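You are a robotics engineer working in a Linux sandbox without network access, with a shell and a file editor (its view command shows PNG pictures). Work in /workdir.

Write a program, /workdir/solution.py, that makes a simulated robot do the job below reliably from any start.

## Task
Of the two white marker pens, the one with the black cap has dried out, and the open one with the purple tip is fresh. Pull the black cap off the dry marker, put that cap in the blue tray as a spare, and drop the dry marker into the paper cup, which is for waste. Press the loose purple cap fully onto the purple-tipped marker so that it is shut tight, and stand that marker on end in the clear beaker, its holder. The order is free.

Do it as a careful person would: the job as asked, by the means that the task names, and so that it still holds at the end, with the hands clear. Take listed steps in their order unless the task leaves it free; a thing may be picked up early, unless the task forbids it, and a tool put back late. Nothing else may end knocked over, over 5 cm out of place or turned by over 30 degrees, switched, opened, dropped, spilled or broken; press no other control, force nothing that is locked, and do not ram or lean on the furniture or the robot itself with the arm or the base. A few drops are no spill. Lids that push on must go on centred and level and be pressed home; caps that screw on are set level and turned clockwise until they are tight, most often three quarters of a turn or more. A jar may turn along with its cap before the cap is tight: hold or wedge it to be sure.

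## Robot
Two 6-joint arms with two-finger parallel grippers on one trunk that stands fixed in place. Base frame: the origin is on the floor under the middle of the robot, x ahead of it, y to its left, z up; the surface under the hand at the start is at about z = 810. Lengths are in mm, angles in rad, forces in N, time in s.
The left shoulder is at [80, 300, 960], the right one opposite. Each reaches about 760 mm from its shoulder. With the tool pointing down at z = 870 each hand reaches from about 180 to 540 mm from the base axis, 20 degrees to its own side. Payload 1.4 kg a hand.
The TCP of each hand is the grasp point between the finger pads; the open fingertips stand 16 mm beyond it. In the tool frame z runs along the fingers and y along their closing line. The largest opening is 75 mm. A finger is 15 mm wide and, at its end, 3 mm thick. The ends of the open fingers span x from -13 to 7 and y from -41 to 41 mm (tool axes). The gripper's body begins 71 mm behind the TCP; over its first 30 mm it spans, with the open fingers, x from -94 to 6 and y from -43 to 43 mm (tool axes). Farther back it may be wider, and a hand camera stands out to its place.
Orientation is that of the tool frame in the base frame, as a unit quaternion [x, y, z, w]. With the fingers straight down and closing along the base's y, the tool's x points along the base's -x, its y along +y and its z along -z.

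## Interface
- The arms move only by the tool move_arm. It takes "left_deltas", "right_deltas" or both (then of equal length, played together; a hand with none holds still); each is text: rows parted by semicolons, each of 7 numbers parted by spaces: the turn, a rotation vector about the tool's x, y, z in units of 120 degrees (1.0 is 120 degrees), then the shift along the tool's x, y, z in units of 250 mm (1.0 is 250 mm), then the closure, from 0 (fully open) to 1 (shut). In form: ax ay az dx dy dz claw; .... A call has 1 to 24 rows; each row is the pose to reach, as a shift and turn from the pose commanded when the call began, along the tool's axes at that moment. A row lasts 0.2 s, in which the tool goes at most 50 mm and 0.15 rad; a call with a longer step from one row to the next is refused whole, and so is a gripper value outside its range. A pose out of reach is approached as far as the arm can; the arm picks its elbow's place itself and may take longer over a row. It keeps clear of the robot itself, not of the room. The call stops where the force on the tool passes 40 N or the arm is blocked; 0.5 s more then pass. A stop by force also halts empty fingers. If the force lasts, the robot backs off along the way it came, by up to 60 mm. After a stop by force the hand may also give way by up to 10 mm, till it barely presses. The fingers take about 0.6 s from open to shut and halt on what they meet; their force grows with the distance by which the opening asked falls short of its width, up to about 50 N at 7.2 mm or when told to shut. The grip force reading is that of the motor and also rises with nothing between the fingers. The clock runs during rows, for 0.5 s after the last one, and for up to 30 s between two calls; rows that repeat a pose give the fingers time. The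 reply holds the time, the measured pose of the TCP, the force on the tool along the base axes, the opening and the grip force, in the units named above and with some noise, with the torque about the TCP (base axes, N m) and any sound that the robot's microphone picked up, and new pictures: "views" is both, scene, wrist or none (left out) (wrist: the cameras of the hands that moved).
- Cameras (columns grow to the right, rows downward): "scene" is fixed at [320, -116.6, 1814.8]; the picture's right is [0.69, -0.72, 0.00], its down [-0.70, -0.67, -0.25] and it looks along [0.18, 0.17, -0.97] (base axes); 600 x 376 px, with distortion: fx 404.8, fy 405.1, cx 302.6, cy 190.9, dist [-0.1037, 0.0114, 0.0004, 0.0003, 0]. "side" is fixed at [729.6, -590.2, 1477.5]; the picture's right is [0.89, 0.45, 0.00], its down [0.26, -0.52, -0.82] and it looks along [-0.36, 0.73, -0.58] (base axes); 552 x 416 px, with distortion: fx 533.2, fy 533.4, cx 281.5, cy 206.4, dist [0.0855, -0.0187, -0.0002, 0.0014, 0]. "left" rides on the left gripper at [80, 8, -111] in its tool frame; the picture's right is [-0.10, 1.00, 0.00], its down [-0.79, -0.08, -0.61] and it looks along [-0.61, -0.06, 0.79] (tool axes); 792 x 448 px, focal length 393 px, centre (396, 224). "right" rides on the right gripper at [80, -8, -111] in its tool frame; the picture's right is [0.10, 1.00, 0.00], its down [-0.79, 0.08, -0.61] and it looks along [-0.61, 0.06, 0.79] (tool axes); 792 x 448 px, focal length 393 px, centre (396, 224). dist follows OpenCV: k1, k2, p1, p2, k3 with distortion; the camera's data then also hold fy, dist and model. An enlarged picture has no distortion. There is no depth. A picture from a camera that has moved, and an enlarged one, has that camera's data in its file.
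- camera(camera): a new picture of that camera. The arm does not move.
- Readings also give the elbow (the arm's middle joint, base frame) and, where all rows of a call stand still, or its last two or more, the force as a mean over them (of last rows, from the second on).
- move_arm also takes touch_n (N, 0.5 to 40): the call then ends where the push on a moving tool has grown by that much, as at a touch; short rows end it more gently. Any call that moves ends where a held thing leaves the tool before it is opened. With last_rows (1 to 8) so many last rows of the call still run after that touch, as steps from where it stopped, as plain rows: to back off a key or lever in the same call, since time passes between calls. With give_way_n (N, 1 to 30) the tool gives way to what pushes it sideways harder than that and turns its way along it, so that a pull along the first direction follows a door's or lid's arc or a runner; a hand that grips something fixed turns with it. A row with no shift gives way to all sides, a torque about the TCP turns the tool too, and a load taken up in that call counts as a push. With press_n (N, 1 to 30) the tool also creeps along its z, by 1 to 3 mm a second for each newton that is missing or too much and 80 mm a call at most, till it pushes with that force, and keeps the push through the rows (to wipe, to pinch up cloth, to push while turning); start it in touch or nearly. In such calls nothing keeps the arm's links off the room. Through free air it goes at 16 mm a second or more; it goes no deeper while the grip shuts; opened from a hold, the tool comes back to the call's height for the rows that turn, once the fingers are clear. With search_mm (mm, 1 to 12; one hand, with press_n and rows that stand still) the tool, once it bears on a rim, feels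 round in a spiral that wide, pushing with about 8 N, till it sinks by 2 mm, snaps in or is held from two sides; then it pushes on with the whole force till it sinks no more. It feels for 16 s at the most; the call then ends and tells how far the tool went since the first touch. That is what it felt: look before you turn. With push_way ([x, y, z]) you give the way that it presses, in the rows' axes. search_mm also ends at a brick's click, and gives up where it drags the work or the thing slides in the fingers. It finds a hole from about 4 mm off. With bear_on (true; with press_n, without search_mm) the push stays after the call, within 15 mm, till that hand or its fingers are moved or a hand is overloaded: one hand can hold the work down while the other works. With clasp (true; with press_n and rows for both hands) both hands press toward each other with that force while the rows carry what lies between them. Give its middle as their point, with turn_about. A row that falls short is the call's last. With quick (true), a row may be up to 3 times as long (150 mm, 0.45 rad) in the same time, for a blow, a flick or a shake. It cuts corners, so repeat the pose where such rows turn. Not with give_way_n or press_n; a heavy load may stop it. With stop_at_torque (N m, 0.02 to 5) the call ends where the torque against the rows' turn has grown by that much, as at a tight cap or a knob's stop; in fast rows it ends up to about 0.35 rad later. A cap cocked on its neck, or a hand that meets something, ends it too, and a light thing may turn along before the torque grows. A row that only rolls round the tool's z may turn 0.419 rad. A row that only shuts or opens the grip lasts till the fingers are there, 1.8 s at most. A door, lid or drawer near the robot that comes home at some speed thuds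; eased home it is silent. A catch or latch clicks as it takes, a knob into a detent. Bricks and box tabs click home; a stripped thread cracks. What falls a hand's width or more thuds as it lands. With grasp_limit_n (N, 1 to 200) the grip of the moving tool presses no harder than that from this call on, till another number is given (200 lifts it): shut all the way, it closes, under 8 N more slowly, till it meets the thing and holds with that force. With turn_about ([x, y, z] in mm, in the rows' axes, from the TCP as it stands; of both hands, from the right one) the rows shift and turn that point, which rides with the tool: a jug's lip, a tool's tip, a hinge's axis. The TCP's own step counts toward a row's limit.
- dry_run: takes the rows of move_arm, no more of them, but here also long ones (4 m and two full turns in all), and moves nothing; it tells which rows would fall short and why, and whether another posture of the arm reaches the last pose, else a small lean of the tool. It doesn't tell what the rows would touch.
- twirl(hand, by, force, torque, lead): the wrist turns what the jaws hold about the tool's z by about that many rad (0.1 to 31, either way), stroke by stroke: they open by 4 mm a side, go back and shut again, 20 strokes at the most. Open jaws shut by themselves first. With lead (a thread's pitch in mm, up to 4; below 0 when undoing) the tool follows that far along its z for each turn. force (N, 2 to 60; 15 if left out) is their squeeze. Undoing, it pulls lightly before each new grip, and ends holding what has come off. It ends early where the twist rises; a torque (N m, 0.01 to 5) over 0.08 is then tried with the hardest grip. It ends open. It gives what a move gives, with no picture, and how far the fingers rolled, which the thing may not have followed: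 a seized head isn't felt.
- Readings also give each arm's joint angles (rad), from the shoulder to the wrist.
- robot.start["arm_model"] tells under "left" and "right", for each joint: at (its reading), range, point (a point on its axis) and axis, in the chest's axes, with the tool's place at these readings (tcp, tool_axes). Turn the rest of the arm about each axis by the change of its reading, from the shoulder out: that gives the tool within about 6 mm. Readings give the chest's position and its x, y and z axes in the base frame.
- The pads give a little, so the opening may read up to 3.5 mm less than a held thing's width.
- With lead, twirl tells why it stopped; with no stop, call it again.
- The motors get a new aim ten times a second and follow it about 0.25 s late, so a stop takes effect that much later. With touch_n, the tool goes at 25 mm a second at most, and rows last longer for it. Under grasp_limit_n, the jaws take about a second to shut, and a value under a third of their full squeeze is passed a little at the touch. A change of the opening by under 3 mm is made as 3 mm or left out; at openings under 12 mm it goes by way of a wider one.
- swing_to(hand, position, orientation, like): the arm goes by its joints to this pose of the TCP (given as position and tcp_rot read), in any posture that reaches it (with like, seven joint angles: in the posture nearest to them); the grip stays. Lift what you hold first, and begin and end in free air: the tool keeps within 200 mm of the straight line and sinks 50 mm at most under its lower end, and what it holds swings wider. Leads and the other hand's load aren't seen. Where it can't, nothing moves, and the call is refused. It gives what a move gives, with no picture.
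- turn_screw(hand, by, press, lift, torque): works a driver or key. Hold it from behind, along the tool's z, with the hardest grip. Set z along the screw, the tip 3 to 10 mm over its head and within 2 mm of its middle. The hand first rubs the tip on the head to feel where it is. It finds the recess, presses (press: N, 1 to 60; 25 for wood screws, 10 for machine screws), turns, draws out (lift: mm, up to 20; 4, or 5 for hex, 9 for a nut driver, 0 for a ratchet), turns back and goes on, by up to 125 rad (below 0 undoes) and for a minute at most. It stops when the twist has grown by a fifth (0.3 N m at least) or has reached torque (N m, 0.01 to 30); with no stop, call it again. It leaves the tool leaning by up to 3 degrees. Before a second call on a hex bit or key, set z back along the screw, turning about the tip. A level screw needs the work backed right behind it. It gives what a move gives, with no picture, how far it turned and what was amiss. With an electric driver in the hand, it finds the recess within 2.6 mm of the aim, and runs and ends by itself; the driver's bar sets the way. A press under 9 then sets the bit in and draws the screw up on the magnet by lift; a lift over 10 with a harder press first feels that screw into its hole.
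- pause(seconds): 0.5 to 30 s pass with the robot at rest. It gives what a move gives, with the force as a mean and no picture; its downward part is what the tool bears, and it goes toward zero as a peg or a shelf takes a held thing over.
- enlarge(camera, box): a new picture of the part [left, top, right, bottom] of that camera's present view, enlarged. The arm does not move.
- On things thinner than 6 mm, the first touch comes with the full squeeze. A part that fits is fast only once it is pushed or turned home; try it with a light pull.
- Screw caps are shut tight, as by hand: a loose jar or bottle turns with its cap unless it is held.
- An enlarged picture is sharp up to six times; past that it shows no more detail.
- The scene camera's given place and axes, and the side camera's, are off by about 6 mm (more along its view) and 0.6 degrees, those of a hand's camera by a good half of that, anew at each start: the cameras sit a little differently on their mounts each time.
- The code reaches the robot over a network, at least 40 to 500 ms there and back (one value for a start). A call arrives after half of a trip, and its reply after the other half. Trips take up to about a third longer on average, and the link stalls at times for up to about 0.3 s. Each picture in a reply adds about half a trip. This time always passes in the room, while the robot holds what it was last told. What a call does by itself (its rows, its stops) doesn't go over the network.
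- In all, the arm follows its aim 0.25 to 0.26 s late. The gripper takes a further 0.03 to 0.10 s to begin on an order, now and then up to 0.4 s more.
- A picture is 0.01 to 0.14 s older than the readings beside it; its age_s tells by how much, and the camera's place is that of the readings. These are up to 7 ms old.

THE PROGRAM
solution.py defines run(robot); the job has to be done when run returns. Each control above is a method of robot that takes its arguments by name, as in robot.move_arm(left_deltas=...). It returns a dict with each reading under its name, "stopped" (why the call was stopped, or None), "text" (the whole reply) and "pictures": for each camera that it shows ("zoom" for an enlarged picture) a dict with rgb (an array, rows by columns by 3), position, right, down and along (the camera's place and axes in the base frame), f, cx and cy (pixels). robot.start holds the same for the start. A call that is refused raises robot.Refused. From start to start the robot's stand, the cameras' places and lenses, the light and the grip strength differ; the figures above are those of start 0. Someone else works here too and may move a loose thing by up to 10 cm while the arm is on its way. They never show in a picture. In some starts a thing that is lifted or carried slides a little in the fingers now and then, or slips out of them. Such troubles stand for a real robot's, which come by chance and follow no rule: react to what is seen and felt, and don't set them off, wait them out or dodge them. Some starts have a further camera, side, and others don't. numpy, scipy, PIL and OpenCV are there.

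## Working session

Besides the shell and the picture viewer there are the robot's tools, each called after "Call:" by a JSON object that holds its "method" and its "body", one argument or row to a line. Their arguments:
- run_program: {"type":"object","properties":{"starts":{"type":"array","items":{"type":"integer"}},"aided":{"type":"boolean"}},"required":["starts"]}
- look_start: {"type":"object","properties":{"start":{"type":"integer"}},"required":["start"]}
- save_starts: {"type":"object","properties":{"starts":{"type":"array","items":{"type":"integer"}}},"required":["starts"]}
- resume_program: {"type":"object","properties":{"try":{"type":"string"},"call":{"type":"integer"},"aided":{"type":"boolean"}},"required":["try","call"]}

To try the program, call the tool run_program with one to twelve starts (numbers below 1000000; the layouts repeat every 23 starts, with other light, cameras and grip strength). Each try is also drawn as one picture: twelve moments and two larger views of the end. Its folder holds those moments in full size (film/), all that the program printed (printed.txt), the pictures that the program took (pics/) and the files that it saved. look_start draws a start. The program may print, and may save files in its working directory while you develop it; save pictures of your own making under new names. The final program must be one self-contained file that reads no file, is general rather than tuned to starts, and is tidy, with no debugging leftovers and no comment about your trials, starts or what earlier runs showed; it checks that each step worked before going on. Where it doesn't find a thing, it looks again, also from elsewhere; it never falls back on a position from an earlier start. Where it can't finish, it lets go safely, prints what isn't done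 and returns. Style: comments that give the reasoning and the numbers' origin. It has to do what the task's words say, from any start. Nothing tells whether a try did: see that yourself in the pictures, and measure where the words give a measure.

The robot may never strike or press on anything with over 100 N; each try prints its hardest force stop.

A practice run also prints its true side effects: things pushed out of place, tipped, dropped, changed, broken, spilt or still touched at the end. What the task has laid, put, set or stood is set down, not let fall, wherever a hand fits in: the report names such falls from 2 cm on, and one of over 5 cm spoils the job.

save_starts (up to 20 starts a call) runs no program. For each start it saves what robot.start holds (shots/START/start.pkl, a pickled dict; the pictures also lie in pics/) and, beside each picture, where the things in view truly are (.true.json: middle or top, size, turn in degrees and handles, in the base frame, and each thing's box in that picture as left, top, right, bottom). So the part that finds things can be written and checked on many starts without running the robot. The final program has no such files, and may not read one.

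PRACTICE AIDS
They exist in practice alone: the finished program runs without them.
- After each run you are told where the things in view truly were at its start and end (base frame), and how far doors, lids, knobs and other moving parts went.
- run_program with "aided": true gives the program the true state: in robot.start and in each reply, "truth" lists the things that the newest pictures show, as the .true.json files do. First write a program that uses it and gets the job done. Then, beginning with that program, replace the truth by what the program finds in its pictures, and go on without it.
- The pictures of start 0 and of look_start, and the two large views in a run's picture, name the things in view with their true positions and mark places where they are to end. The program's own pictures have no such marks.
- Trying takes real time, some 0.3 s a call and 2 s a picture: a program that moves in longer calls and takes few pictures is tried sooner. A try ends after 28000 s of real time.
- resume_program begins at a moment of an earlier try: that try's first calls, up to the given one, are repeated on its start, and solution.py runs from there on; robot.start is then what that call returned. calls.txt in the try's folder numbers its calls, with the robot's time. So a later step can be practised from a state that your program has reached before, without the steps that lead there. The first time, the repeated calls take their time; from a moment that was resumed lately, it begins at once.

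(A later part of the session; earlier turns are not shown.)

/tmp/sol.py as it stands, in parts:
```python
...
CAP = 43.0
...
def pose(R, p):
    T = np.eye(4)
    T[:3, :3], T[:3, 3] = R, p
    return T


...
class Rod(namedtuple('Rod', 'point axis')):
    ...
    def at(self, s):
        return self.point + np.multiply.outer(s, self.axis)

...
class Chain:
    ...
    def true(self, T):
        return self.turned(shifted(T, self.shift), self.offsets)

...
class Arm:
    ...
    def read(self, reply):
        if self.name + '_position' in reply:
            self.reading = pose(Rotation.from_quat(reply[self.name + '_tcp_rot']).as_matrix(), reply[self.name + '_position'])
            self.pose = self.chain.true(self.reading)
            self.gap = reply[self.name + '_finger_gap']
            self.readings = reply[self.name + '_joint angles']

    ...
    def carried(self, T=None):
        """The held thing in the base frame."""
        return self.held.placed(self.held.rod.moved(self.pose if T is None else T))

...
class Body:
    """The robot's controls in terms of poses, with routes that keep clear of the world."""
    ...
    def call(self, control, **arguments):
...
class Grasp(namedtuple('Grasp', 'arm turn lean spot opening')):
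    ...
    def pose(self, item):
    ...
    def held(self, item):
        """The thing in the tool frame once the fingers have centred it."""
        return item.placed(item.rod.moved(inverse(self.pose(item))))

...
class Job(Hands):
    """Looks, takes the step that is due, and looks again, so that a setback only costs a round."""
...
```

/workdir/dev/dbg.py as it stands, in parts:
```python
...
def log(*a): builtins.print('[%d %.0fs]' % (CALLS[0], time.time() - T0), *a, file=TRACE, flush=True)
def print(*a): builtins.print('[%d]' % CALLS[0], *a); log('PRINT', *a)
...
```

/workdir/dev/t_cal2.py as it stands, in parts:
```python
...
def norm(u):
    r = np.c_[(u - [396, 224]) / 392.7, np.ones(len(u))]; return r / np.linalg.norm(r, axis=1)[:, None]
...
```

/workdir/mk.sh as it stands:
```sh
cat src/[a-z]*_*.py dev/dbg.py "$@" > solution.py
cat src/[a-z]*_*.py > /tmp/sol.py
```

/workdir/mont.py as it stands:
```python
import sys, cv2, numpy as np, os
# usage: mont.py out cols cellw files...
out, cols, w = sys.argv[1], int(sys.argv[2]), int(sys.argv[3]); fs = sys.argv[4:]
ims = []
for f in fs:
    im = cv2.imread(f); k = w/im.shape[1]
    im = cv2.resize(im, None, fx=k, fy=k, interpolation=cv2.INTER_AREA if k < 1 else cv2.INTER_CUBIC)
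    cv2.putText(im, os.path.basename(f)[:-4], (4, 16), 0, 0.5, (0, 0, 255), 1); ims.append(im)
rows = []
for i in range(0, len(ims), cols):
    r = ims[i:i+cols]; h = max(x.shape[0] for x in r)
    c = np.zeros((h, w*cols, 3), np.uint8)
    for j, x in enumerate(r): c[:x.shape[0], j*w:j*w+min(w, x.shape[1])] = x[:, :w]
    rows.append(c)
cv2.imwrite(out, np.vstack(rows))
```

View /workdir/runs/029_start14/film.png

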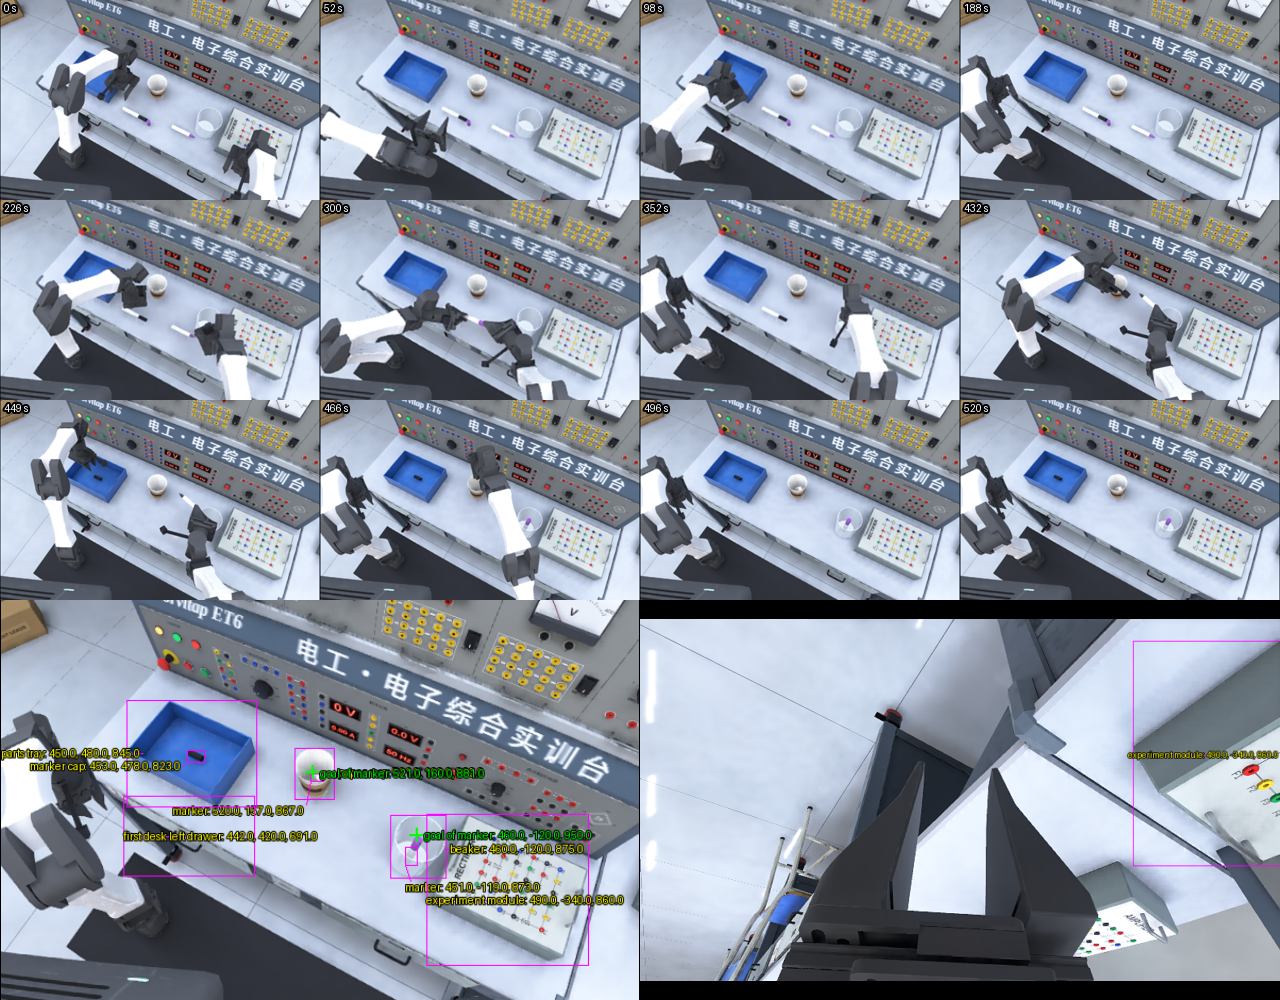

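```bash
cd /workdir && cat src/b_vision.py
```

```text
# ---------------------------------------------------------------- pictures

def project(pic, points):
    d = np.asarray(points, float) - pic['position']
    depth = np.maximum(d @ pic['along'], 1.0)
    x, y = d @ pic['right'] / depth, d @ pic['down'] / depth
    if pic.get('dist') is not None:
        k1, k2, p1, p2, k3 = pic['dist']
        r2 = np.minimum(x * x + y * y, 2.0)       # the lens model folds back far outside the picture
        k = 1 + r2 * (k1 + r2 * (k2 + r2 * k3))
        x, y = (x * k + 2 * p1 * x * y + p2 * (r2 + 2 * x * x),
                y * k + p1 * (r2 + 2 * y * y) + 2 * p2 * x * y)
    return np.stack([pic['cx'] + pic['f'] * x, pic['cy'] + pic.get('fy', pic['f']) * y], -1)


def camera_pose(pic):
    return pose(np.column_stack([pic['right'], pic['down'], pic['along']]), pic['position'])


def mounted(pic, C):
    """A picture, or a camera's data, with the camera at the pose C."""
    return {**pic, 'right': C[:3, 0], 'down': C[:3, 1], 'along': C[:3, 2], 'position': C[:3, 3]}


def in_picture(pic, points, border=2):
    u = project(pic, points)
    h, w = pic['rgb'].shape[:2]
    return (u[..., 0] > border) & (u[..., 0] < w - 1 - border) & (u[..., 1] > border) & (u[..., 1] < h - 1 - border)


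def sample(image, u):
    """Values of an image at an array of pixel places, interpolated."""
    u = np.asarray(u, np.float32)
    if u.ndim == 2:
        return sample(image, u[None])[0]
    return cv2.remap(image, u[..., 0], u[..., 1], cv2.INTER_LINEAR, borderMode=cv2.BORDER_REPLICATE)


def white_balance(rgb):
    """Gains for red, green and blue that make the desk, the largest bright surface in a picture, grey."""
    pixels = rgb.reshape(-1, 3).astype(np.float32)
    desk = np.median(pixels[pixels.sum(1) >= np.percentile(pixels.sum(1), 70)], 0) + 1
    return desk.mean() / desk


def colour_maps(rgb):
    """How white, black and purple each pixel is, whatever the light.

    White and black are log brightness, so that a step in them is a contrast; purple is the share
    by which green falls short of red and blue (about 0.5 on the cap, 0 on grey, below 0 on the tray).
    """
    r, g, b = np.moveaxis(rgb, -1, 0)
    grey = (r + g + b) / 3
    return {'white': np.log(grey + 30), 'black': -np.log(grey + 30),
            'purple': np.clip((np.minimum(r, b) - g) / (grey + 12), 0, 0.4)}


class View:
    """A picture redrawn as if the camera looked straight at one place, at a fixed scale there."""

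    def __init__(self, pic, centre, size, scale=4.0):
        self.pic, self.scale = pic, scale
        self.eye = np.asarray(pic['position'], float)
        distance = np.linalg.norm(centre - self.eye)
        right, down, along = frame(centre - self.eye, pic['right']).T
        half = size * scale / 2
        self.cam = dict(position=self.eye, right=right, down=down, along=along, f=scale * distance, cx=half, cy=half)
        steps = (np.arange(int(2 * half)) - half) / scale
        grid = centre + steps[None, :, None] * right + steps[:, None, None] * down
        surplus = pic['f'] / distance / scale
        rgb = pic['rgb']
        if surplus > 1.3:                         # average rather than skip pixels
            rgb = cv2.GaussianBlur(rgb, (0, 0), 0.4 * surplus)
        self.rgb = sample(rgb, project(pic, grid))
        self.maps = colour_maps(cv2.GaussianBlur(self.rgb, (0, 0), 1.0))

    def pixels(self, points):
        return project(self.cam, points)

    def shade(self, colour, points):
        return sample(self.maps[colour], self.pixels(points))


# ---------------------------------------------------------------- fitting markers and caps

# A shape is a list of cylinders along the axis. Their ends (-1, 1) stand free or butt on the next part.
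Part = namedtuple('Part', 'colour start stop radius free butting')
EDGE = {'white': 0.10, 'black': 0.35, 'purple': 0.12}     # step in a colour map that makes a clear edge


def cap_shape(colour):
    return [Part(colour, 0.0, CAP, RADIUS, (-1, 1), ())]


def marker_shape(colour, capped):
    barrel = Part('white', -BARREL, 0.0, RADIUS, (-1,), (1,))
    if capped:
        return [barrel, Part(colour, 0.0, CAP, RADIUS, (1,), (-1,))]
    return [barrel, Part(colour, 0.0, NECK - 1, NECK_RADIUS, (), (-1,)), Part(colour, NECK + 4, NIB, 1.7, (1,), ())]


class Outline:
    """Points on a shape's outline as one camera sees it, and their outward directions."""

    def __init__(self, shape, rod, eye):
        rows = []
        for part in shape:
            count = int(np.clip((part.stop - part.start) / 2, 3, 18))
            for s in np.linspace(part.start + 1.5, part.stop - 1.5, count):
                rows += [(s, part.radius, side * np.pi / 2, 0, part.colour) for side in (-1, 1)]
            for end in part.free + part.butting:
                s = part.stop if end > 0 else part.start
                # If the end's face shows, its far rim bounds the thing, otherwise its near rim.
                shows = end * rod.axis @ (eye - rod.at(s)) > 0
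                if shows and end in part.butting:     # hidden by the next part
                    continue
                middle = np.pi if shows else 0.0
                spread = np.linspace(-0.9, 0.9, 7) if part.radius > 3 else [0.0]
                rows += [(s, part.radius, middle + turn, end, part.colour) for turn in spread]
        self.s, self.radius, self.turn, self.end, self.colour = (np.array(c) for c in zip(*rows))
        self.eye = eye
        # Seen at a slant, a thin part hides behind a thick one.
        rays = self.points(rod)[:, None] - rod.point + np.outer(np.arange(2, 50, 1.5), unit(eye - rod.point))
        s = rays @ rod.axis
        r = np.linalg.norm(rays - s[..., None] * rod.axis, axis=-1)
        self.keep(~np.any([(s > part.start) & (s < part.stop) & (r < part.radius - 0.7) for part in shape], (0, 2)))

    def keep(self, mask):
        for name in ('s', 'radius', 'turn', 'end', 'colour'):
            setattr(self, name, getattr(self, name)[mask])

    def points(self, rod, swell=0.0, ds=0.0, dturn=0.0):
        towards = self.eye - rod.point
        towards = towards - (towards @ rod.axis) * rod.axis
        distance = np.linalg.norm(towards)
        near = towards / distance
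        radius = self.radius + swell
        grazing = np.sign(self.turn) * np.arccos(np.minimum(radius / distance, 0.9))
        turn = np.where(self.end == 0, grazing, self.turn) + dturn
        across = np.cos(turn)[:, None] * near + np.sin(turn)[:, None] * np.cross(rod.axis, near)
        return rod.at(self.s + ds + self.end * swell) + radius[:, None] * across

    def normals(self, view, rod):
        side = self.end == 0
        u = view.pixels(self.points(rod))
        along = view.pixels(self.points(rod, ds=side * 0.5, dturn=~side * 0.05)) - u
        n = np.stack([along[:, 1], -along[:, 0]], -1) / np.linalg.norm(along, axis=1)[:, None]
        inside = view.pixels(rod.at(self.s - self.end * 3.0))
        return n * np.sign(np.sum(n * (u - inside), 1))[:, None]

    def steps(self, view, u, n):
        """How much the part's colour falls off outwards at pixels u (outline point, any, 2); 1 is a clear edge."""
        out = np.zeros(u.shape[:2], np.float32)
        for colour in set(self.colour):
            k = self.colour == colour
            half = 0.6 * view.scale * n[k][:, None]
            out[k] = (sample(view.maps[colour], u[k] - half) - sample(view.maps[colour], u[k] + half)) / EDGE[colour]
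            if colour == 'white':                 # a barrel's shaded side may be darker than the desk
                out[k] = np.maximum(out[k], np.minimum(-0.5 * out[k], 0.6))
        return np.maximum(out, -0.3)


def hidden_by(points, eye, balls, slack):
    """Which points have one of the balls (centres, radii) within slack of their line of sight."""
    centres, radii = balls
    rays = points - eye
    length = np.linalg.norm(rays, axis=1)
    others = centres - eye
    along = (rays / length[:, None]) @ others.T
    aside2 = np.sum(others ** 2, 1) - along ** 2
    return ((aside2 < (radii + slack) ** 2) & (along > 35) & (along < length[:, None])).any(1)


# How far a guess may be off: reach is the farthest shift, height and tilt are the usual errors
# along and out of the plane across normal (the line of sight if None), yaw is the largest turn in it.
Doubt = namedtuple('Doubt', 'reach normal height tilt yaw')
Fit = namedtuple('Fit', 'rod quality')
CLEAR = 0.6                       # quality from which a fit is believed; wrong ones stay near 0.5 or under


def coarse_match(view, outline, guess, doubt):
    """Try all shifts, depths and turns within the doubt; the outline that meets most edges wins."""
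    step = 0.7 if doubt.reach < 12 else 1.0
    grid = np.arange(-doubt.reach, doubt.reach + step / 2, step)
    shifts = np.array([(a, b) for a in grid for b in grid if a * a + b * b <= doubt.reach ** 2])
    across = shifts @ np.array([view.cam['right'], view.cam['down']])
    middle = guess.at(outline.s.mean())
    sight = unit(middle - view.eye)
    distance = np.linalg.norm(middle - view.eye)
    near = doubt.height > 2                       # only then does the apparent size tell the depth
    depths = distance * np.array([-0.08, -0.04, 0, 0.04, 0.08]) if near else [0.0]
    lying = abs(guess.axis @ doubt.normal) < 0.9
    spin = doubt.normal if lying else sight
    yaws = np.linspace(-doubt.yaw, doubt.yaw, 2 * int(doubt.yaw / 0.055 + 0.5) + 1)
    tilts = (-doubt.tilt, 0, doubt.tilt) if near and lying and doubt.tilt > 0.04 else (0,)
    weight = np.where(outline.end == 0, 1.0, 2.0) * np.where(outline.colour == 'white', 1.0, 1.5)
    best, best_score = guess, -np.inf
    for depth, yaw, tilt in itertools.product(depths, yaws, tilts):
        R = rot(spin * yaw + np.cross(guess.axis, doubt.normal) * tilt)
        tried = Rod(middle + sight * depth + R @ (guess.point - middle), R @ guess.axis)
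        u = view.pixels(outline.points(tried))[:, None] + shifts * view.scale
        steps = outline.steps(view, u, outline.normals(view, tried))
        moves = across * (1 + depth / distance) + sight * depth
        score = weight @ np.minimum(steps, 1.5) / weight.sum() - 0.08 * np.sum(shifts ** 2, 1) / doubt.reach ** 2
        if near:
            score -= 0.015 * (moves @ doubt.normal / doubt.height) ** 2
        k = score.argmax()
        if score[k] > best_score:
            best, best_score = tried.shifted(moves[k] - sight * depth), score[k]
    if not near:                                  # back onto the known plane, along the line of sight
        sight = unit(best.at(outline.s.mean()) - view.eye)
        best = best.shifted(sight * ((middle - best.at(outline.s.mean())) @ doubt.normal) / (sight @ doubt.normal))
    return best


def fit_rod(view, shape, guess, doubt, blockers=None):
    """Fit a shape's outline to the edges in a view.

    Parts of the outline that the blockers (balls on the robot) hide are left out; quality is the
    share of the rest that lies on clear edges, with extra weight on the colour that fits worst.
    """
    outline = Outline(shape, guess, view.eye)
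    points = outline.points(guess)
    visible = in_picture(view.pic, points)
    if blockers is not None:
        visible &= ~hidden_by(points, view.eye, blockers, 4.0)
    if visible.sum() < 8:
        return Fit(guess, 0.0)
    outline.keep(visible)
    s_mid = outline.s.mean()
    if doubt.normal is None:
        sight = guess.at(s_mid) - view.eye
        doubt = doubt._replace(normal=unit(sight - (sight @ guess.axis) * guess.axis))
    known = doubt.normal
    rod = coarse_match(view, outline, guess, doubt)
    start, swell = rod, 0.0

    def varied(x):
        e1, e2, _ = frame(rod.axis, UP if abs(rod.axis[2]) < 0.9 else [1, 0, 0]).T
        axis = unit(rod.axis + x[3] * e1 + x[4] * e2)
        return Rod(rod.at(s_mid) + x[:3] - s_mid * axis, axis), swell + x[5]

    for window in (3.0, 2.0, 1.5, 1.0, 1.0):
        u, n = view.pixels(outline.points(rod, swell)), outline.normals(view, rod)
        offsets = np.arange(-window * view.scale, window * view.scale + 0.1, 0.5)
        steps = outline.steps(view, u[:, None] + offsets[None, :, None] * n[:, None], n)
        peak = (steps * np.exp(-0.5 * (offsets / (window * view.scale)) ** 2)).argmax(1)
        strength = steps[np.arange(len(u)), peak]
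        # The middle of the step's crest is steadier than its highest sample.
        crest = np.maximum(steps - 0.6 * strength[:, None], 0) * (np.abs(offsets - offsets[peak][:, None]) <= 0.8 * view.scale)
        edge = u + n * ((crest @ offsets) / (crest.sum(1) + 1e-6))[:, None]

        def misfit(x):
            r, sw = varied(x)
            miss = np.sum((view.pixels(outline.points(r, sw)) - edge) * n, 1) / view.scale
            moved = r.at(s_mid) - guess.at(s_mid)
            leaned = r.axis - guess.axis
            out_of_plane = leaned if abs(guess.axis @ known) > 0.9 else (leaned @ known) * known
            # Flat facets and blur change the apparent radius by some tenths of a mm: swell.
            priors = np.r_[moved @ known / doubt.height, out_of_plane / doubt.tilt, sw / 0.15,
                           (r.at(s_mid) - start.at(s_mid)) / 15, (r.axis - start.axis) / (doubt.yaw + 0.003)]
            return miss, priors

        miss, priors = misfit(np.zeros(6))
        deltas = [misfit(1e-3 * e) for e in np.eye(6)]
        weight = np.clip(strength, 0, 1) / (1 + (miss / (0.35 * window)) ** 2) / 0.5
        A = np.array([np.r_[(m - miss) * weight, p - priors] for m, p in deltas]).T / 1e-3
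        rod, swell = varied(np.linalg.lstsq(A, -np.r_[miss * weight, priors], rcond=None)[0])
    good = (strength > 0.5) & (np.abs(miss) < 0.8)
    shares = [good[outline.colour == colour].mean() for colour in set(outline.colour) if (outline.colour == colour).sum() > 5]
    return Fit(rod, float(good.mean() + min(shares, default=0.0)) / 2)


def right_way_round(view, rod):
    """A cap's Rod, reversed if need be: a dark groove runs round a cap 4.5 mm from its shut end."""
    def groove(rod):
        arc = RADIUS * np.array([heading(a) for a in np.linspace(-0.7, 0.7, 7)]) @ frame(rod.axis, view.eye - rod.point).T
        profile = view.shade('white', rod.at(np.arange(CAP - 8.5, CAP - 0.9, 0.25))[:, None] + arc).mean(1)
        return (np.minimum(profile[:-12], profile[12:]) - profile[6:-6]).max()

    return max(rod, rod.reversed(CAP), key=groove)
```

```bash
cd /workdir && grep "/locate_held" runs/029_start*/trace.txt | sed 's/  */ /g' | cut -c1-210; ls runs/029_start14/ | head -5; ls runs/029_start14/pics | tail -20
```

```text
runs/029_start11/trace.txt:[149 498s] /locate_held -> None purple marker+ [12.5 -0.8 32.6] [-0.6 0.01 -0.8 ] fit#46
runs/029_start11/trace.txt:[239 711s] /locate_held -> None black marker [59.8 0. 38.3] [0.87 0. 0.5 ] fit#57
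runs/029_start13/trace.txt:[157 528s] /locate_held -> None purple marker+ [10.1 2.7 35.6] [-0.46 -0. -0.89] fit#49
runs/029_start13/trace.txt:[252 780s] /locate_held -> None black marker [59.8 0. 38.3] [0.87 0. 0.5 ] fit#60
runs/029_start14/trace.txt:[151 544s] /locate_held -> None purple marker+ [12.2 1.7 39.4] [-0.49 -0. -0.87] fit#47
runs/029_start14/trace.txt:[234 775s] /locate_held -> None black marker [51.8 0.8 29.4] [ 0.93 -0.01 0.37] fit#56
runs/029_start15/trace.txt:[151 542s] /locate_held -> None purple marker+ [13. 0.3 29. ] [-0.49 -0. -0.87] fit#48
runs/029_start15/trace.txt:[240 799s] /locate_held -> None black marker [59.8 0. 38.3] [0.87 0. 0.5 ] fit#59
calls.txt
film
film.png
fit000.png
fit001.png
296_zoom.json
296_zoom.png
297_zoom.json
297_zoom.png
298_zoom.json
298_zoom.png
299_zoom.json
299_zoom.png
300_zoom.json
300_zoom.png
301_scene.json
301_scene.png
302_zoom.json
302_zoom.png
303_zoom.json
303_zoom.png
304_scene.json
304_scene.png
305_zoom.json
305_zoom.png
```

```bash
cd /workdir && python mont.py v/m.png 4 320 runs/029_start11/fit046.png runs/029_start13/fit049.png runs/029_start14/fit047.png runs/029_start15/fit048.png runs/029_start11/fit057.png runs/029_start13/fit060.png runs/029_start14/fit056.png runs/029_start15/fit059.png; grep -h "TRUE before locate_held" runs/0[12]*/trace.txt | sed 's/  */ /g' | grep "axis true" | sed 's/.*axis true//' | head -40
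```

```text
 [-0.5 0. -0.87] believed [-0.46 -0. -0.89]
 [-0.5 0.01 -0.87] believed [-0.49 -0. -0.87]
 [-0.49 -0.01 -0.87] believed [-0.48 -0. -0.88]
 [-0.49 -0. -0.87] believed [-0.49 -0. -0.87]
 [0.94 0.02 0.34] believed [0.94 0. 0.34]
 [-0.7 -0.02 0.72] believed [-0.71 0. 0.71]
 [-0.7 -0.02 0.72] believed [-0.71 0. 0.71]
 [0.93 0.01 0.36] believed [0.94 0. 0.34]
 [-0.79 0.02 0.61] believed [-0.79 0. 0.62]
 [-0.81 -0.47 0.36] believed [-0.79 0. 0.62]
 [-0.79 0.01 0.61] believed [-0.79 0. 0.62]
 [-0.48 0.02 -0.88] believed [-0.49 0. -0.87]
 [0.92 0. 0.39] believed [0.94 0. 0.34]
 [-0.49 -0. -0.87] believed [-0.47 -0. -0.88]
 [-0.5 0. -0.87] believed [-0.46 -0. -0.89]
 [-0.5 -0.01 -0.87] believed [-0.49 -0. -0.87]
 [-0.5 -0. -0.87] believed [-0.49 -0. -0.87]
```

View /workdir/v/m.png

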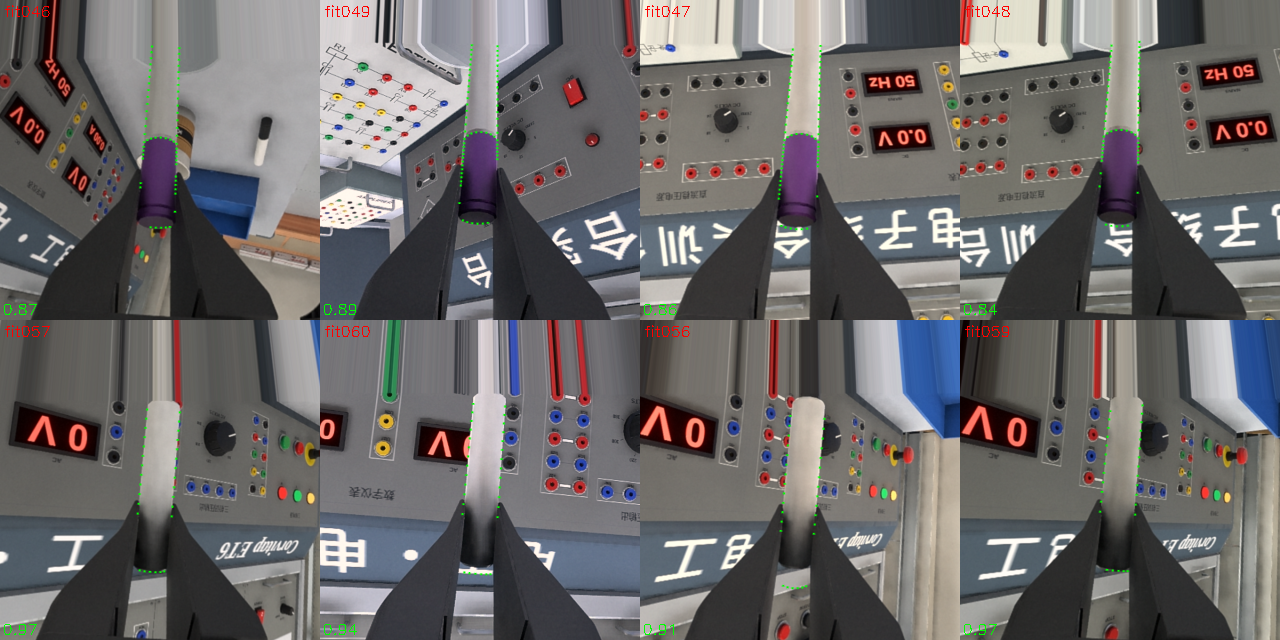

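```bash
cd /workdir && ls runs/029_start14/pics | grep -v zoom | tail -8; python - <<'E'
import json,glob
f=sorted(glob.glob('shots/3/pics/*left.true.json')+glob.glob('shots/3/*left*.true.json'))
print(f); print(open(f[0]).read()[:900])
E
cat src/d_world.py | sed -n 1,146p
```

```text
280_scene.json
280_scene.png
290_scene.json
290_scene.png
301_scene.json
301_scene.png
304_scene.json
304_scene.png
['shots/3/pics/000_left.true.json']
{"time_s": 0.0, "things": [{"name": "marker", "centre": [470.0, 161.0, 819.0], "size": [18.0, 18.0, 118.0], "yaw": 0.0, "tilt": 90, "foot_top_z": [808.0, 829.0], "box": [128, 247, 238, 284]}, {"name": "paper cup", "centre": [620.0, 110.0, 866.0], "size": [90.0, 88.0, 112.0], "yaw": 0.0, "tilt": 0, "foot_top_z": [810.0, 922.0], "box": [125, 422, 168, 448]}, {"name": "marker", "centre": [500.0, -89.0, 819.0], "size": [18.0, 18.0, 118.0], "yaw": 0.0, "tilt": 90, "foot_top_z": [808.0, 830.0]}, {"name": "beaker", "centre": [560.0, -170.0, 875.0], "size": [104.0, 101.0, 130.0], "yaw": 0.0, "tilt": 0, "foot_top_z": [810.0, 940.0]}, {"name": "parts tray", "centre": [550.0, 430.0, 845.0], "size": [260.0, 180.0, 70.0], "yaw": 90.0, "tilt": 0, "foot_top_z": [810.0, 880.0], "box": [408, 194, 792, 448]}, {"name": "experiment module", "centre": [590.0, -390.0, 860.0], "size": [210.0, 290.0, 100.0], "y
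# ---------------------------------------------------------------- what stands on the desk

class Vessel(namedtuple('Vessel', 'centre radius foot')):
    """An upright round container: the middle and radius of its rim, and the radius of its foot."""

    def distance(self, points, hollow=False):
        over = points[:, 2] - self.centre[2]
        wall = np.interp(points[:, 2], [DESK, self.centre[2]], [self.foot, self.radius])
        aside = np.linalg.norm(points[:, :2] - self.centre[:2], axis=1)
        aside = np.maximum(aside - self.radius - 1, wall - 3 - aside if hollow else 0)
        return np.hypot(np.maximum(aside, 0), np.maximum(over, 0))

    def contains(self, point):
        return bool(np.linalg.norm((point - self.centre)[:2]) < self.radius)

    def marks(self):
        return self.centre + self.radius * np.array([heading(angle) for angle in np.arange(12) * np.pi / 6])

    def shifted(self, shift):
        return self._replace(centre=self.centre + shift)


class Tray(namedtuple('Tray', 'centre axes half')):
    """An open box: the middle of its rim, the directions of its sides (rows) and their half lengths."""

    def distance(self, points, hollow=False):
        beyond = np.abs((points - self.centre) @ self.axes.T) - self.half
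        aside = np.linalg.norm(np.maximum(beyond, 0), axis=1)
        if hollow:
            aside = np.maximum(aside, -beyond.max(1) - 6)
        return np.hypot(aside, np.maximum(points[:, 2] - self.centre[2], 0))

    def contains(self, point):
        return bool((np.abs(self.axes @ (point - self.centre)) < self.half).all())

    def marks(self):
        return self.centre + np.array(list(itertools.product((-1, 0, 1), repeat=2))) * self.half @ self.axes

    def shifted(self, shift):
        return self._replace(centre=self.centre + shift)


class Item(namedtuple('Item', 'rod colour barrel capped')):
    """A marker (barrel is true), with or without its cap, or a loose cap."""

    @property
    def name(self):
        return self.colour + (' marker' if self.barrel else ' cap')

    @property
    def span(self):
        return (-BARREL if self.barrel else 0.0), (CAP if self.capped else NIB)

    @property
    def shape(self):
        return marker_shape(self.colour, self.capped) if self.barrel else cap_shape(self.colour)

    @property
    def centre(self):
        return self.rod.at(sum(self.span) / 2)

    @property
    def standing(self):
        return abs(self.rod.axis[2]) > 0.7

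    @property
    def by_cap(self):
        """Of a held thing: whether the fingers are on its cap."""
        return self.capped and self.rod.point @ self.rod.axis < 0

    @property
    def width(self):
        """Of a held thing: its size between the pads."""
        return CAP if abs(self.rod.axis[1]) > 0.7 else 2 * RADIUS

    def balls(self):
        """Centres and radii of balls that fill the thing."""
        start, stop = self.span[0] + RADIUS, self.span[1] - RADIUS
        centres = self.rod.at(np.linspace(start, stop, int((stop - start) / 9) + 2))
        return centres, np.full(len(centres), RADIUS)

    def distance(self, points, hollow=False):
        s = np.clip((points - self.rod.point) @ self.rod.axis, self.span[0] + 6, self.span[1] - 6)
        return np.linalg.norm(points - self.rod.at(s), axis=1) - RADIUS

    def marks(self):
        return self.balls()[0]

    def lowest(self):
        return self.rod.at(np.array(self.span))[:, 2].min() - RADIUS * math.hypot(*self.rod.axis[:2])

    def placed(self, rod):
        return self._replace(rod=rod)

    def shifted(self, shift):
        return self.placed(self.rod.shifted(shift))


class World:
    """What is known to stand on the desk, by name."""

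    def __init__(self):
        self.things = {}
        self.bounds = None                        # least and greatest x and y at which things have been seen

    def extend(self):
        marks = np.vstack([thing.marks()[:, :2] for thing in self.things.values()] + [self.bounds] * (self.bounds is not None))
        self.bounds = np.array([marks.min(0), marks.max(0)])

    def covers(self, points):
        """Which points lie about where the job's things are, and so on the desk rather than on other gear."""
        if self.bounds is None:
            return np.ones(points.shape[:-1], bool)
        return ((points[..., :2] > self.bounds[0] - [160, 80]) & (points[..., :2] < self.bounds[1] + [60, 80])).all(-1)

    def surroundings(self, points):
        """Distances to what is not part of the job.

        The beam that carries the arms reaches about 150 mm ahead and up to z = 900. The desk is only
        known to be free where the job's things are: behind them rises the console, and to either side
        stands other gear, up to 110 mm high.
        """
        x, y, z = points.T
        gaps = [np.hypot(np.maximum(x - 150, 0), np.maximum(z - 900, 0))]
        if self.bounds is not None:
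            (front, right), (back, left) = self.bounds
            beyond = np.maximum([front + 15 - x, np.minimum(y - right, left - y) + 15, z - DESK - 110], 0)
            gaps += [back + 45 - x, np.linalg.norm(beyond, axis=0)]
        return gaps

    def clearance(self, balls, skip=(), hollow=None, desk=True):
        centres, radii = balls
        gaps = self.surroundings(centres) + [centres[:, 2] - DESK] * desk
        gaps += [thing.distance(centres, name == hollow) for name, thing in self.things.items() if name not in skip]
        return float((np.min(gaps, 0) - radii).min())


def joined(*sets):
    return np.vstack([centres for centres, _ in sets]), np.concatenate([radii for _, radii in sets])


def separation(one, other):
    """Least distance between two sets of balls."""
    return float((cdist(one[0], other[0]) - one[1][:, None] - other[1]).min())
```

```bash
cd /workdir && cat src/i_lookout.py src/c_survey.py
```

```text
# ---------------------------------------------------------------- keeping the world up to date

class Lookout:
    """Finds the things on the desk: a rough search in a whole picture, then a fit in an enlarged one."""

    def __init__(self, body):
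        self.body, self.world = body, body.world
        self.first = None                         # the first overhead picture that showed the dry marker, and that marker
        self.bare = {}                            # by vessel: the edges within its rim when it was first seen, empty

    def hidden(self, points, balls=None):
        """Which points the arms and what they hold hide from above."""
        return hidden_by(points, self.body.overhead['position'], balls or joined(*map(self.body.solid, self.body.arms)), 12)

    def survey(self, names, camera='scene'):
        """Look for the named things. What the arms hide keeps its place; what is not found is forgotten."""
        pic = self.body.picture(camera)
        markers = functools.cache(lambda: marker_candidates(pic, self.world))
        for name in names:
            old = self.world.things.get(name)
            colour, _, kind = name.rpartition(' ')
            if old is not None and (camera != 'scene' or self.hidden(old.marks()).mean() > (0.35 if kind in VESSELS else 0.1)):
                continue
            if kind == 'tray':
                found = [find_tray(pic)] if camera == 'scene' else []
            elif kind == 'marker':
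                found = self.markers(camera, colour, markers, old)
            elif kind == 'cap':
                found = self.caps(camera, colour, pic, old)
            else:
                found = self.vessels(camera, name, pic, old)
            self.world.things.pop(name, None)
            thing = next(filter(None, found), None)
            if thing and not self.within_home(name, thing, pic['position']):
                self.world.things[name] = thing
                if name in VESSELS and name not in self.bare and camera == 'scene':
                    self.bare[name] = self.edges_within(thing)
            if all(home in self.world.things for home in HOMES.values()):
                self.world.extend()
        if self.first is None and camera == 'scene' and 'black marker' in self.world.things:
            self.first = pic, self.world.things['black marker']

    def within_home(self, name, item, eye):
        """Whether a thing that seems to lie on the desk is in its container, or shows through its opening."""
        home = self.world.things.get(HOMES.get(name))
        if home is None:
            return False
        at_rim = item.centre + (eye - item.centre) * (home.centre[2] - item.centre[2]) / (eye[2] - item.centre[2])
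        return home.contains(item.centre) or home.contains(at_rim)

    def edges_within(self, vessel):
        """The area of clear edges within a vessel's rim, in mm2; a marker that stands in it adds 250 or more."""
        centre = vessel.centre
        plan = Plan(self.body.enlarged('scene', centre, 170), centre[2], 1.0, centre[:2] - 50, centre[:2] + 50)
        inside = np.linalg.norm(plan.places - centre, axis=-1) < vessel.radius - 6
        return int((ndimage.gaussian_gradient_magnitude(plan.maps['white'], 1.0)[inside] > 0.04).sum())

    def occupied(self, name):
        """Whether the overhead camera shows something new in a container."""
        home = self.world.things.get(name)
        if home is None:
            return False
        if name == 'tray':
            pic = self.body.picture('scene')
            return any(home.contains(spot) and not self.hidden(spot[None])[0] and not self.always_dark(pic, spot)
                       for spot in spot_candidates(pic, 'black', self.world))
        return not self.hidden(home.marks()).any() and self.edges_within(home) > self.bare.get(name, 0) + 130

    def always_dark(self, pic, spot):
        """Whether a spot in an overhead picture was dark from the start, as knobs, sockets and handles are."""
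        if self.first is None or self.first[1].distance(spot[None])[0] < 20:
            return False
        then, now = (sample(colour_maps(p['rgb'])['white'], project(pic, spot[None]))[0] for p in (self.first[0], pic))
        return then - now < 0.3

    def vessel_at(self, camera, name, guess):
        height, radius, foot = VESSELS[name]
        if not in_picture(self.body.camera_data(camera), guess):
            return None
        centre, clarity, warmth = fit_rim(self.body.enlarged(camera, guess, 170), guess, radius)
        # The paper cup is cream inside, while the desk shows through the beaker.
        if clarity > 0.3 and (warmth > 0.06) == (name == 'cup'):
            return Vessel(centre, radius, foot)
        return None

    def vessels(self, camera, name, pic, old):
        if old is not None:
            yield self.vessel_at(camera, name, old.centre)
        for guess in vessel_candidates(pic, VESSELS[name][1], VESSELS[name][0]):
            yield self.vessel_at(camera, name, guess)

    def tray_unmoved(self):
        """Whether a line just inside the tray's rim is still blue wherever the arms leave it in sight."""
        tray, pic = self.world.things['tray'], self.body.picture('scene')
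        steps = np.linspace(-1, 1, 9)
        line = np.array([(a, b) for a in steps for b in steps if max(abs(a), abs(b)) == 1])
        points = tray.centre + line * (tray.half - 15) @ tray.axes
        points = points[~self.hidden(points) & in_picture(pic, points)]
        return len(points) == 0 or is_blue(sample(pic['rgb'], project(pic, points))).mean() > 0.85

    def best_fit(self, camera, items, reach):
        """Of several things that may lie at one place, the one that fits best, if it fits well."""
        if not in_picture(self.body.camera_data(camera), items[0].centre):
            return None
        view = self.body.close_up(camera, items[0].centre, np.ptp(items[0].span) + 2 * reach + 30)
        fits = [(fit_rod(view, item.shape, item.rod, Doubt(reach, UP, 0.3, 0.005, 0.0 if item.standing else 0.14),
                         self.body.blockers()), item) for item in items]
        fit, item = max(fits, key=lambda pair: pair[0].quality)
        if fit.quality < CLEAR + 0.1:             # a search tries many places, so it has to be stricter
            return None
        return item.placed(right_way_round(view, fit.rod) if item.name == 'purple cap' and not item.standing else fit.rod)

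    def markers(self, camera, colour, candidates, old):
        for rod in [old.rod] if old is not None else []:
            yield self.best_fit(camera, [Item(rod, colour, True, capped) for capped in (True, False)], 12)
        for rod in candidates()[colour]:
            yield self.best_fit(camera, [Item(rod, colour, True, capped) for capped in (True, False)], 12)

    def caps(self, camera, colour, pic, old):
        if old is not None:
            yield self.best_fit(camera, [old], 8)
        marker = self.world.things.get(colour + ' marker')
        for spot in spot_candidates(pic, colour, self.world)[:20]:
            if camera == 'scene' and (self.hidden(spot[None])[0] or colour == 'black' and self.always_dark(pic, spot)):
                continue
            if marker is not None and marker.distance(spot[None])[0] < 2:
                continue
            middle = np.r_[spot[:2], DESK + RADIUS]
            rods = [Rod(np.r_[spot[:2], DESK], UP)] + [Rod(middle - CAP / 2 * heading(a), heading(a)) for a in np.arange(12) * np.pi / 12]
            yield self.best_fit(camera, [Item(rod, colour, False, True) for rod in rods], 10)

    def sight(self, arm, item):
        """The thing as the hand's camera shows it from close by."""
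        view = self.body.close_up(arm.name, item.centre, np.ptp(item.span) + 70)
        fit = fit_rod(view, item.shape, item.rod, Doubt(24, UP, 5, 0.06, 0.11), arm.balls(arm.pose))
        if fit.quality < 0.45:
            raise Setback(f'the {item.name} is no longer where it was')
        # The thing rests on the desk; a height or a tilt in the fit is the hand's own error.
        middle, axis = fit.rod.at(sum(item.span) / 2), item.rod.axis if item.standing else flat(fit.rod.axis)
        return item.placed(Rod(np.r_[middle[:2], item.centre[2]] - sum(item.span) / 2 * axis, axis))

    def carries(self, arm, shape):
        """Whether the overhead camera or the hand's own shows a part of this shape on what the hand holds."""
        rod = arm.carried().rod
        centre = rod.at((shape[0].start + shape[-1].stop) / 2)
        return any(fit_rod(self.body.close_up(camera, centre, 150), shape, rod, Doubt(20, None, 3, 0.03, 0.16),
                           self.body.blockers()).quality > CLEAR
                   for camera in ('scene', arm.name) if in_picture(self.body.camera_data(camera), centre))
# ---------------------------------------------------------------- finding things from above

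class Plan:
    """A picture redrawn as a map of one level plane; rows run along x, columns along y."""

    # All of the desk that the arms can reach.
    LOW, HIGH = (230.0, -620.0), (800.0, 700.0)

    def __init__(self, pic, height, cell=2.0, low=LOW, high=HIGH):
        self.low, self.cell, self.height = np.array(low), cell, height
        x, y = np.meshgrid(np.arange(low[0], high[0], cell), np.arange(low[1], high[1], cell), indexing='ij')
        self.places = np.stack([x, y, np.full_like(x, height)], -1)
        self.rgb = sample(pic['rgb'], project(pic, self.places))
        self.seen = in_picture(pic, self.places)
        self.maps = colour_maps(self.rgb)

    def mean_over(self, image, axis, along, across):
        """At each place, the image's mean over a rectangle given in mm along and across an axis."""
        steps = np.arange(-96, 96.1, self.cell)
        x, y = np.meshgrid(steps, steps, indexing='ij')
        a, b = x * axis[0] + y * axis[1], y * axis[0] - x * axis[1]
        kernel = (np.clip(np.minimum(a - along[0], along[1] - a) / self.cell + 0.5, 0, 1)
                  * np.clip(np.minimum(b - across[0], across[1] - b) / self.cell + 0.5, 0, 1))
        return cv2.filter2D(image, -1, (kernel / kernel.sum()).astype(np.float32))

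    def peaks(self, score, least, spacing, count):
        """Indices of the highest scores, at least spacing apart."""
        score = np.where(self.seen, score, -np.inf)
        found = []
        while len(found) < count and score.max() > least:
            k = np.unravel_index(score.argmax(), score.shape)
            found.append(k)
            score[np.linalg.norm(self.places - self.places[k], axis=-1) < spacing] = -np.inf
        return found


def marker_candidates(pic, world):
    """Likely shoulders of lying markers by colour: a bar brighter than both flanks with a coloured end."""
    plan = Plan(pic, DESK + RADIUS)
    plan.seen &= world.covers(plan.places)
    white, purple = plan.maps['white'], plan.maps['purple']
    angles = np.arange(0, 2 * np.pi, deg(7.5))
    scores = {'purple': [], 'black': []}
    for angle in angles:
        axis = heading(angle)
        bar = np.inf
        for half in ((-86, -46), (-44, -4)):
            flanks = [plan.mean_over(white, axis, half, side) for side in ((-19, -12), (12, 19))]
            bar = np.minimum(bar, plan.mean_over(white, axis, half, (-5, 5)) - np.maximum(*flanks))
        neck = ((2, 15), (-4, 4))
        beside = np.minimum(*[plan.mean_over(white, axis, (2, 15), side) for side in ((-21, -14), (14, 21))])
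        tint = plan.mean_over(purple, axis, *neck)
        dark = beside - plan.mean_over(white, axis, *neck) - 3 * tint
        for colour, end in (('purple', tint / 0.25), ('black', dark / 0.9)):
            scores[colour].append(np.sqrt(np.clip(bar / 0.2 + 0.15, 0, 1.5) * np.clip(end, 0, 1.2)))
    found = {}
    for colour, stack in scores.items():
        stack = np.array(stack)
        found[colour] = [Rod(plan.places[k], heading(angles[stack[:, k[0], k[1]].argmax()]))
                         for k in plan.peaks(stack.max(0), 0.3, 25, 6)]
    return found


def spot_candidates(pic, colour, world):
    """Middles of small purple or black patches that could be a loose cap, the likeliest first."""
    plan = Plan(pic, DESK + 15)
    if colour == 'purple':
        strength = plan.maps['purple'] / 0.3
    else:
        # Darker than the surroundings by what is left when dark things up to 36 mm wide are closed over.
        bright = np.log(plan.rgb.max(-1) + 30)
        strength = (cv2.morphologyEx(bright, cv2.MORPH_CLOSE, disc(9)) - bright) / 0.9 - 4 * plan.maps['purple']
    labels, count = ndimage.label((strength > 0.55) & plan.seen & world.covers(plan.places))
    spots = []
    for k, box in enumerate(ndimage.find_objects(labels), 1):
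        mask = labels[box] == k
        places = plan.places[box][mask]
        area = mask.sum() * plan.cell ** 2
        # A cap covers from 250 mm2 (end on) to 800 mm2 (side on), more when it touches a marker's tip.
        if 150 < area < 1500 and np.ptp(places, axis=0).max() < 85:
            spots.append((strength[box][mask].mean() * min(area, 400), places.mean(0)))
    return [place for _, place in sorted(spots, key=lambda spot: -spot[0])]


def disc(radius):
    return cv2.getStructuringElement(cv2.MORPH_ELLIPSE, (2 * radius + 1, 2 * radius + 1))


def ring_score(plan, radius):
    """At each place, the share of a circle round it on which there is an edge that runs along it."""
    smooth = cv2.GaussianBlur(plan.maps['white'], (0, 0), 0.7)
    gx, gy = (cv2.Scharr(smooth, -1, *order) / 32 / plan.cell for order in ((0, 1), (1, 0)))
    weight = 1 / (gx * gx + gy * gy + 0.006 ** 2)          # faint edges count as much as strong ones
    steps = np.arange(-64, 64.1, plan.cell)
    x, y = np.meshgrid(steps, steps, indexing='ij')
    r = np.hypot(x, y) + 1e-6
    band = np.exp(-0.5 * ((r - radius) / 2.2) ** 2)
    band /= band.sum()
    # Doubled angles make the two flanks of a thin line agree and cancel out texture.
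    return (cv2.filter2D((gx * gx - gy * gy) * weight, -1, (band * (x * x - y * y) / r ** 2).astype(np.float32))
            + cv2.filter2D(2 * gx * gy * weight, -1, (band * 2 * x * y / r ** 2).astype(np.float32)))


def vessel_candidates(pic, radius, height):
    plan = Plan(pic, DESK + height)
    return [plan.places[k] for k in plan.peaks(ring_score(plan, radius - 1), 0.2, 30, 5)]


def fit_rim(pic, guess, radius):
    """Middle of the ring nearest to guess, how clear it is, and how much warmer in hue it is inside than outside."""
    plan = Plan(pic, guess[2], 1.0, guess[:2] - 85, guess[:2] + 85)
    score = np.where(np.linalg.norm(plan.places - guess, axis=-1) < 14, ring_score(plan, radius - 1), -1)
    k = np.unravel_index(score.argmax(), score.shape)
    r = np.linalg.norm(plan.places - plan.places[k], axis=-1)
    warmth = np.log((plan.rgb[..., 0] + 10) / (plan.rgb[..., 2] + 10))
    return plan.places[k], score[k], np.median(warmth[r < radius - 8]) - np.median(warmth[(r > radius + 12) & (r < radius + 25)])


def is_blue(rgb):
    r, g, b = np.moveaxis(rgb, -1, 0)
    return (b - r > 0.45 * b) & (b - g > 0.22 * b) & (b > 25)


def find_tray(pic):
    """The largest strongly blue patch; its footprint is what looks blue at both the rim's and the desk's height."""
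    blue = True
    for height in (DESK + 5, DESK + TRAY_HEIGHT):
        plan = Plan(pic, height, 3.0)
        blue = blue & is_blue(plan.rgb) & plan.seen
    labels, _ = ndimage.label(cv2.morphologyEx(blue.astype(np.uint8), cv2.MORPH_OPEN, disc(2)))
    sizes = np.bincount(labels.ravel(), minlength=2)[1:] * plan.cell ** 2
    if sizes.max() < 12000:                       # a quarter of the tray
        return None
    places = plan.places[labels == sizes.argmax() + 1][:, :2].astype(np.float32)
    centre, size, turn = cv2.minAreaRect(places)
    axes = np.array([heading(deg(turn)), heading(deg(turn + 90))])
    return Tray(np.array([*centre, plan.height]), axes, np.array(size) / 2 + 3)
```

```bash
cd /workdir && cat > dev/slide.py <<'E'

BOX = {}
_play3 = Body.play
def _play4(self, paths):
    try: _play3(self, paths)
    finally:
        for arm in paths:
            if not arm.held: BOX.pop(arm.name, None); continue
            if len(paths) == 2 or len(paths[arm]) < 3 and arm.name in BOX: continue
            TRUTH['t'] = None
            self.call('camera', camera=arm.name)
            t = TRUTH['t'] or []
            t = t['things'] if isinstance(t, dict) else t
            kind = 'marker cap' if (arm.held.by_cap or not arm.held.barrel) else 'marker'
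            t = [x for x in t if x['name'] == kind]
            if not t: log('   BOX none'); continue
            it = arm.carried(); c = it.rod.at(-31.5 if kind == 'marker' else CAP / 2)
            x = min(t, key=lambda x: np.linalg.norm(x['centre'] - c))
            box = x.get('box') or x.get('boxes')
            log('   BOX', arm.name, it.name, box, 'gap', arm.gap, 'off', ((x['centre'] - c) @ arm.pose[:3, :3]).round(0), 'tilt %.0f/%s' % (np.degrees(math.acos(np.clip(it.rod.axis[2], -1, 1))), x.get('tilt')), 'g', (-arm.pose[2, :3]).round(1))
            BOX[arm.name] = box
Body.play = _play4
Job.ROUNDS = 40
E
sh mk.sh dev/truth.py dev/slide.py && python -c "import solution"
```

```text
(no output)
```

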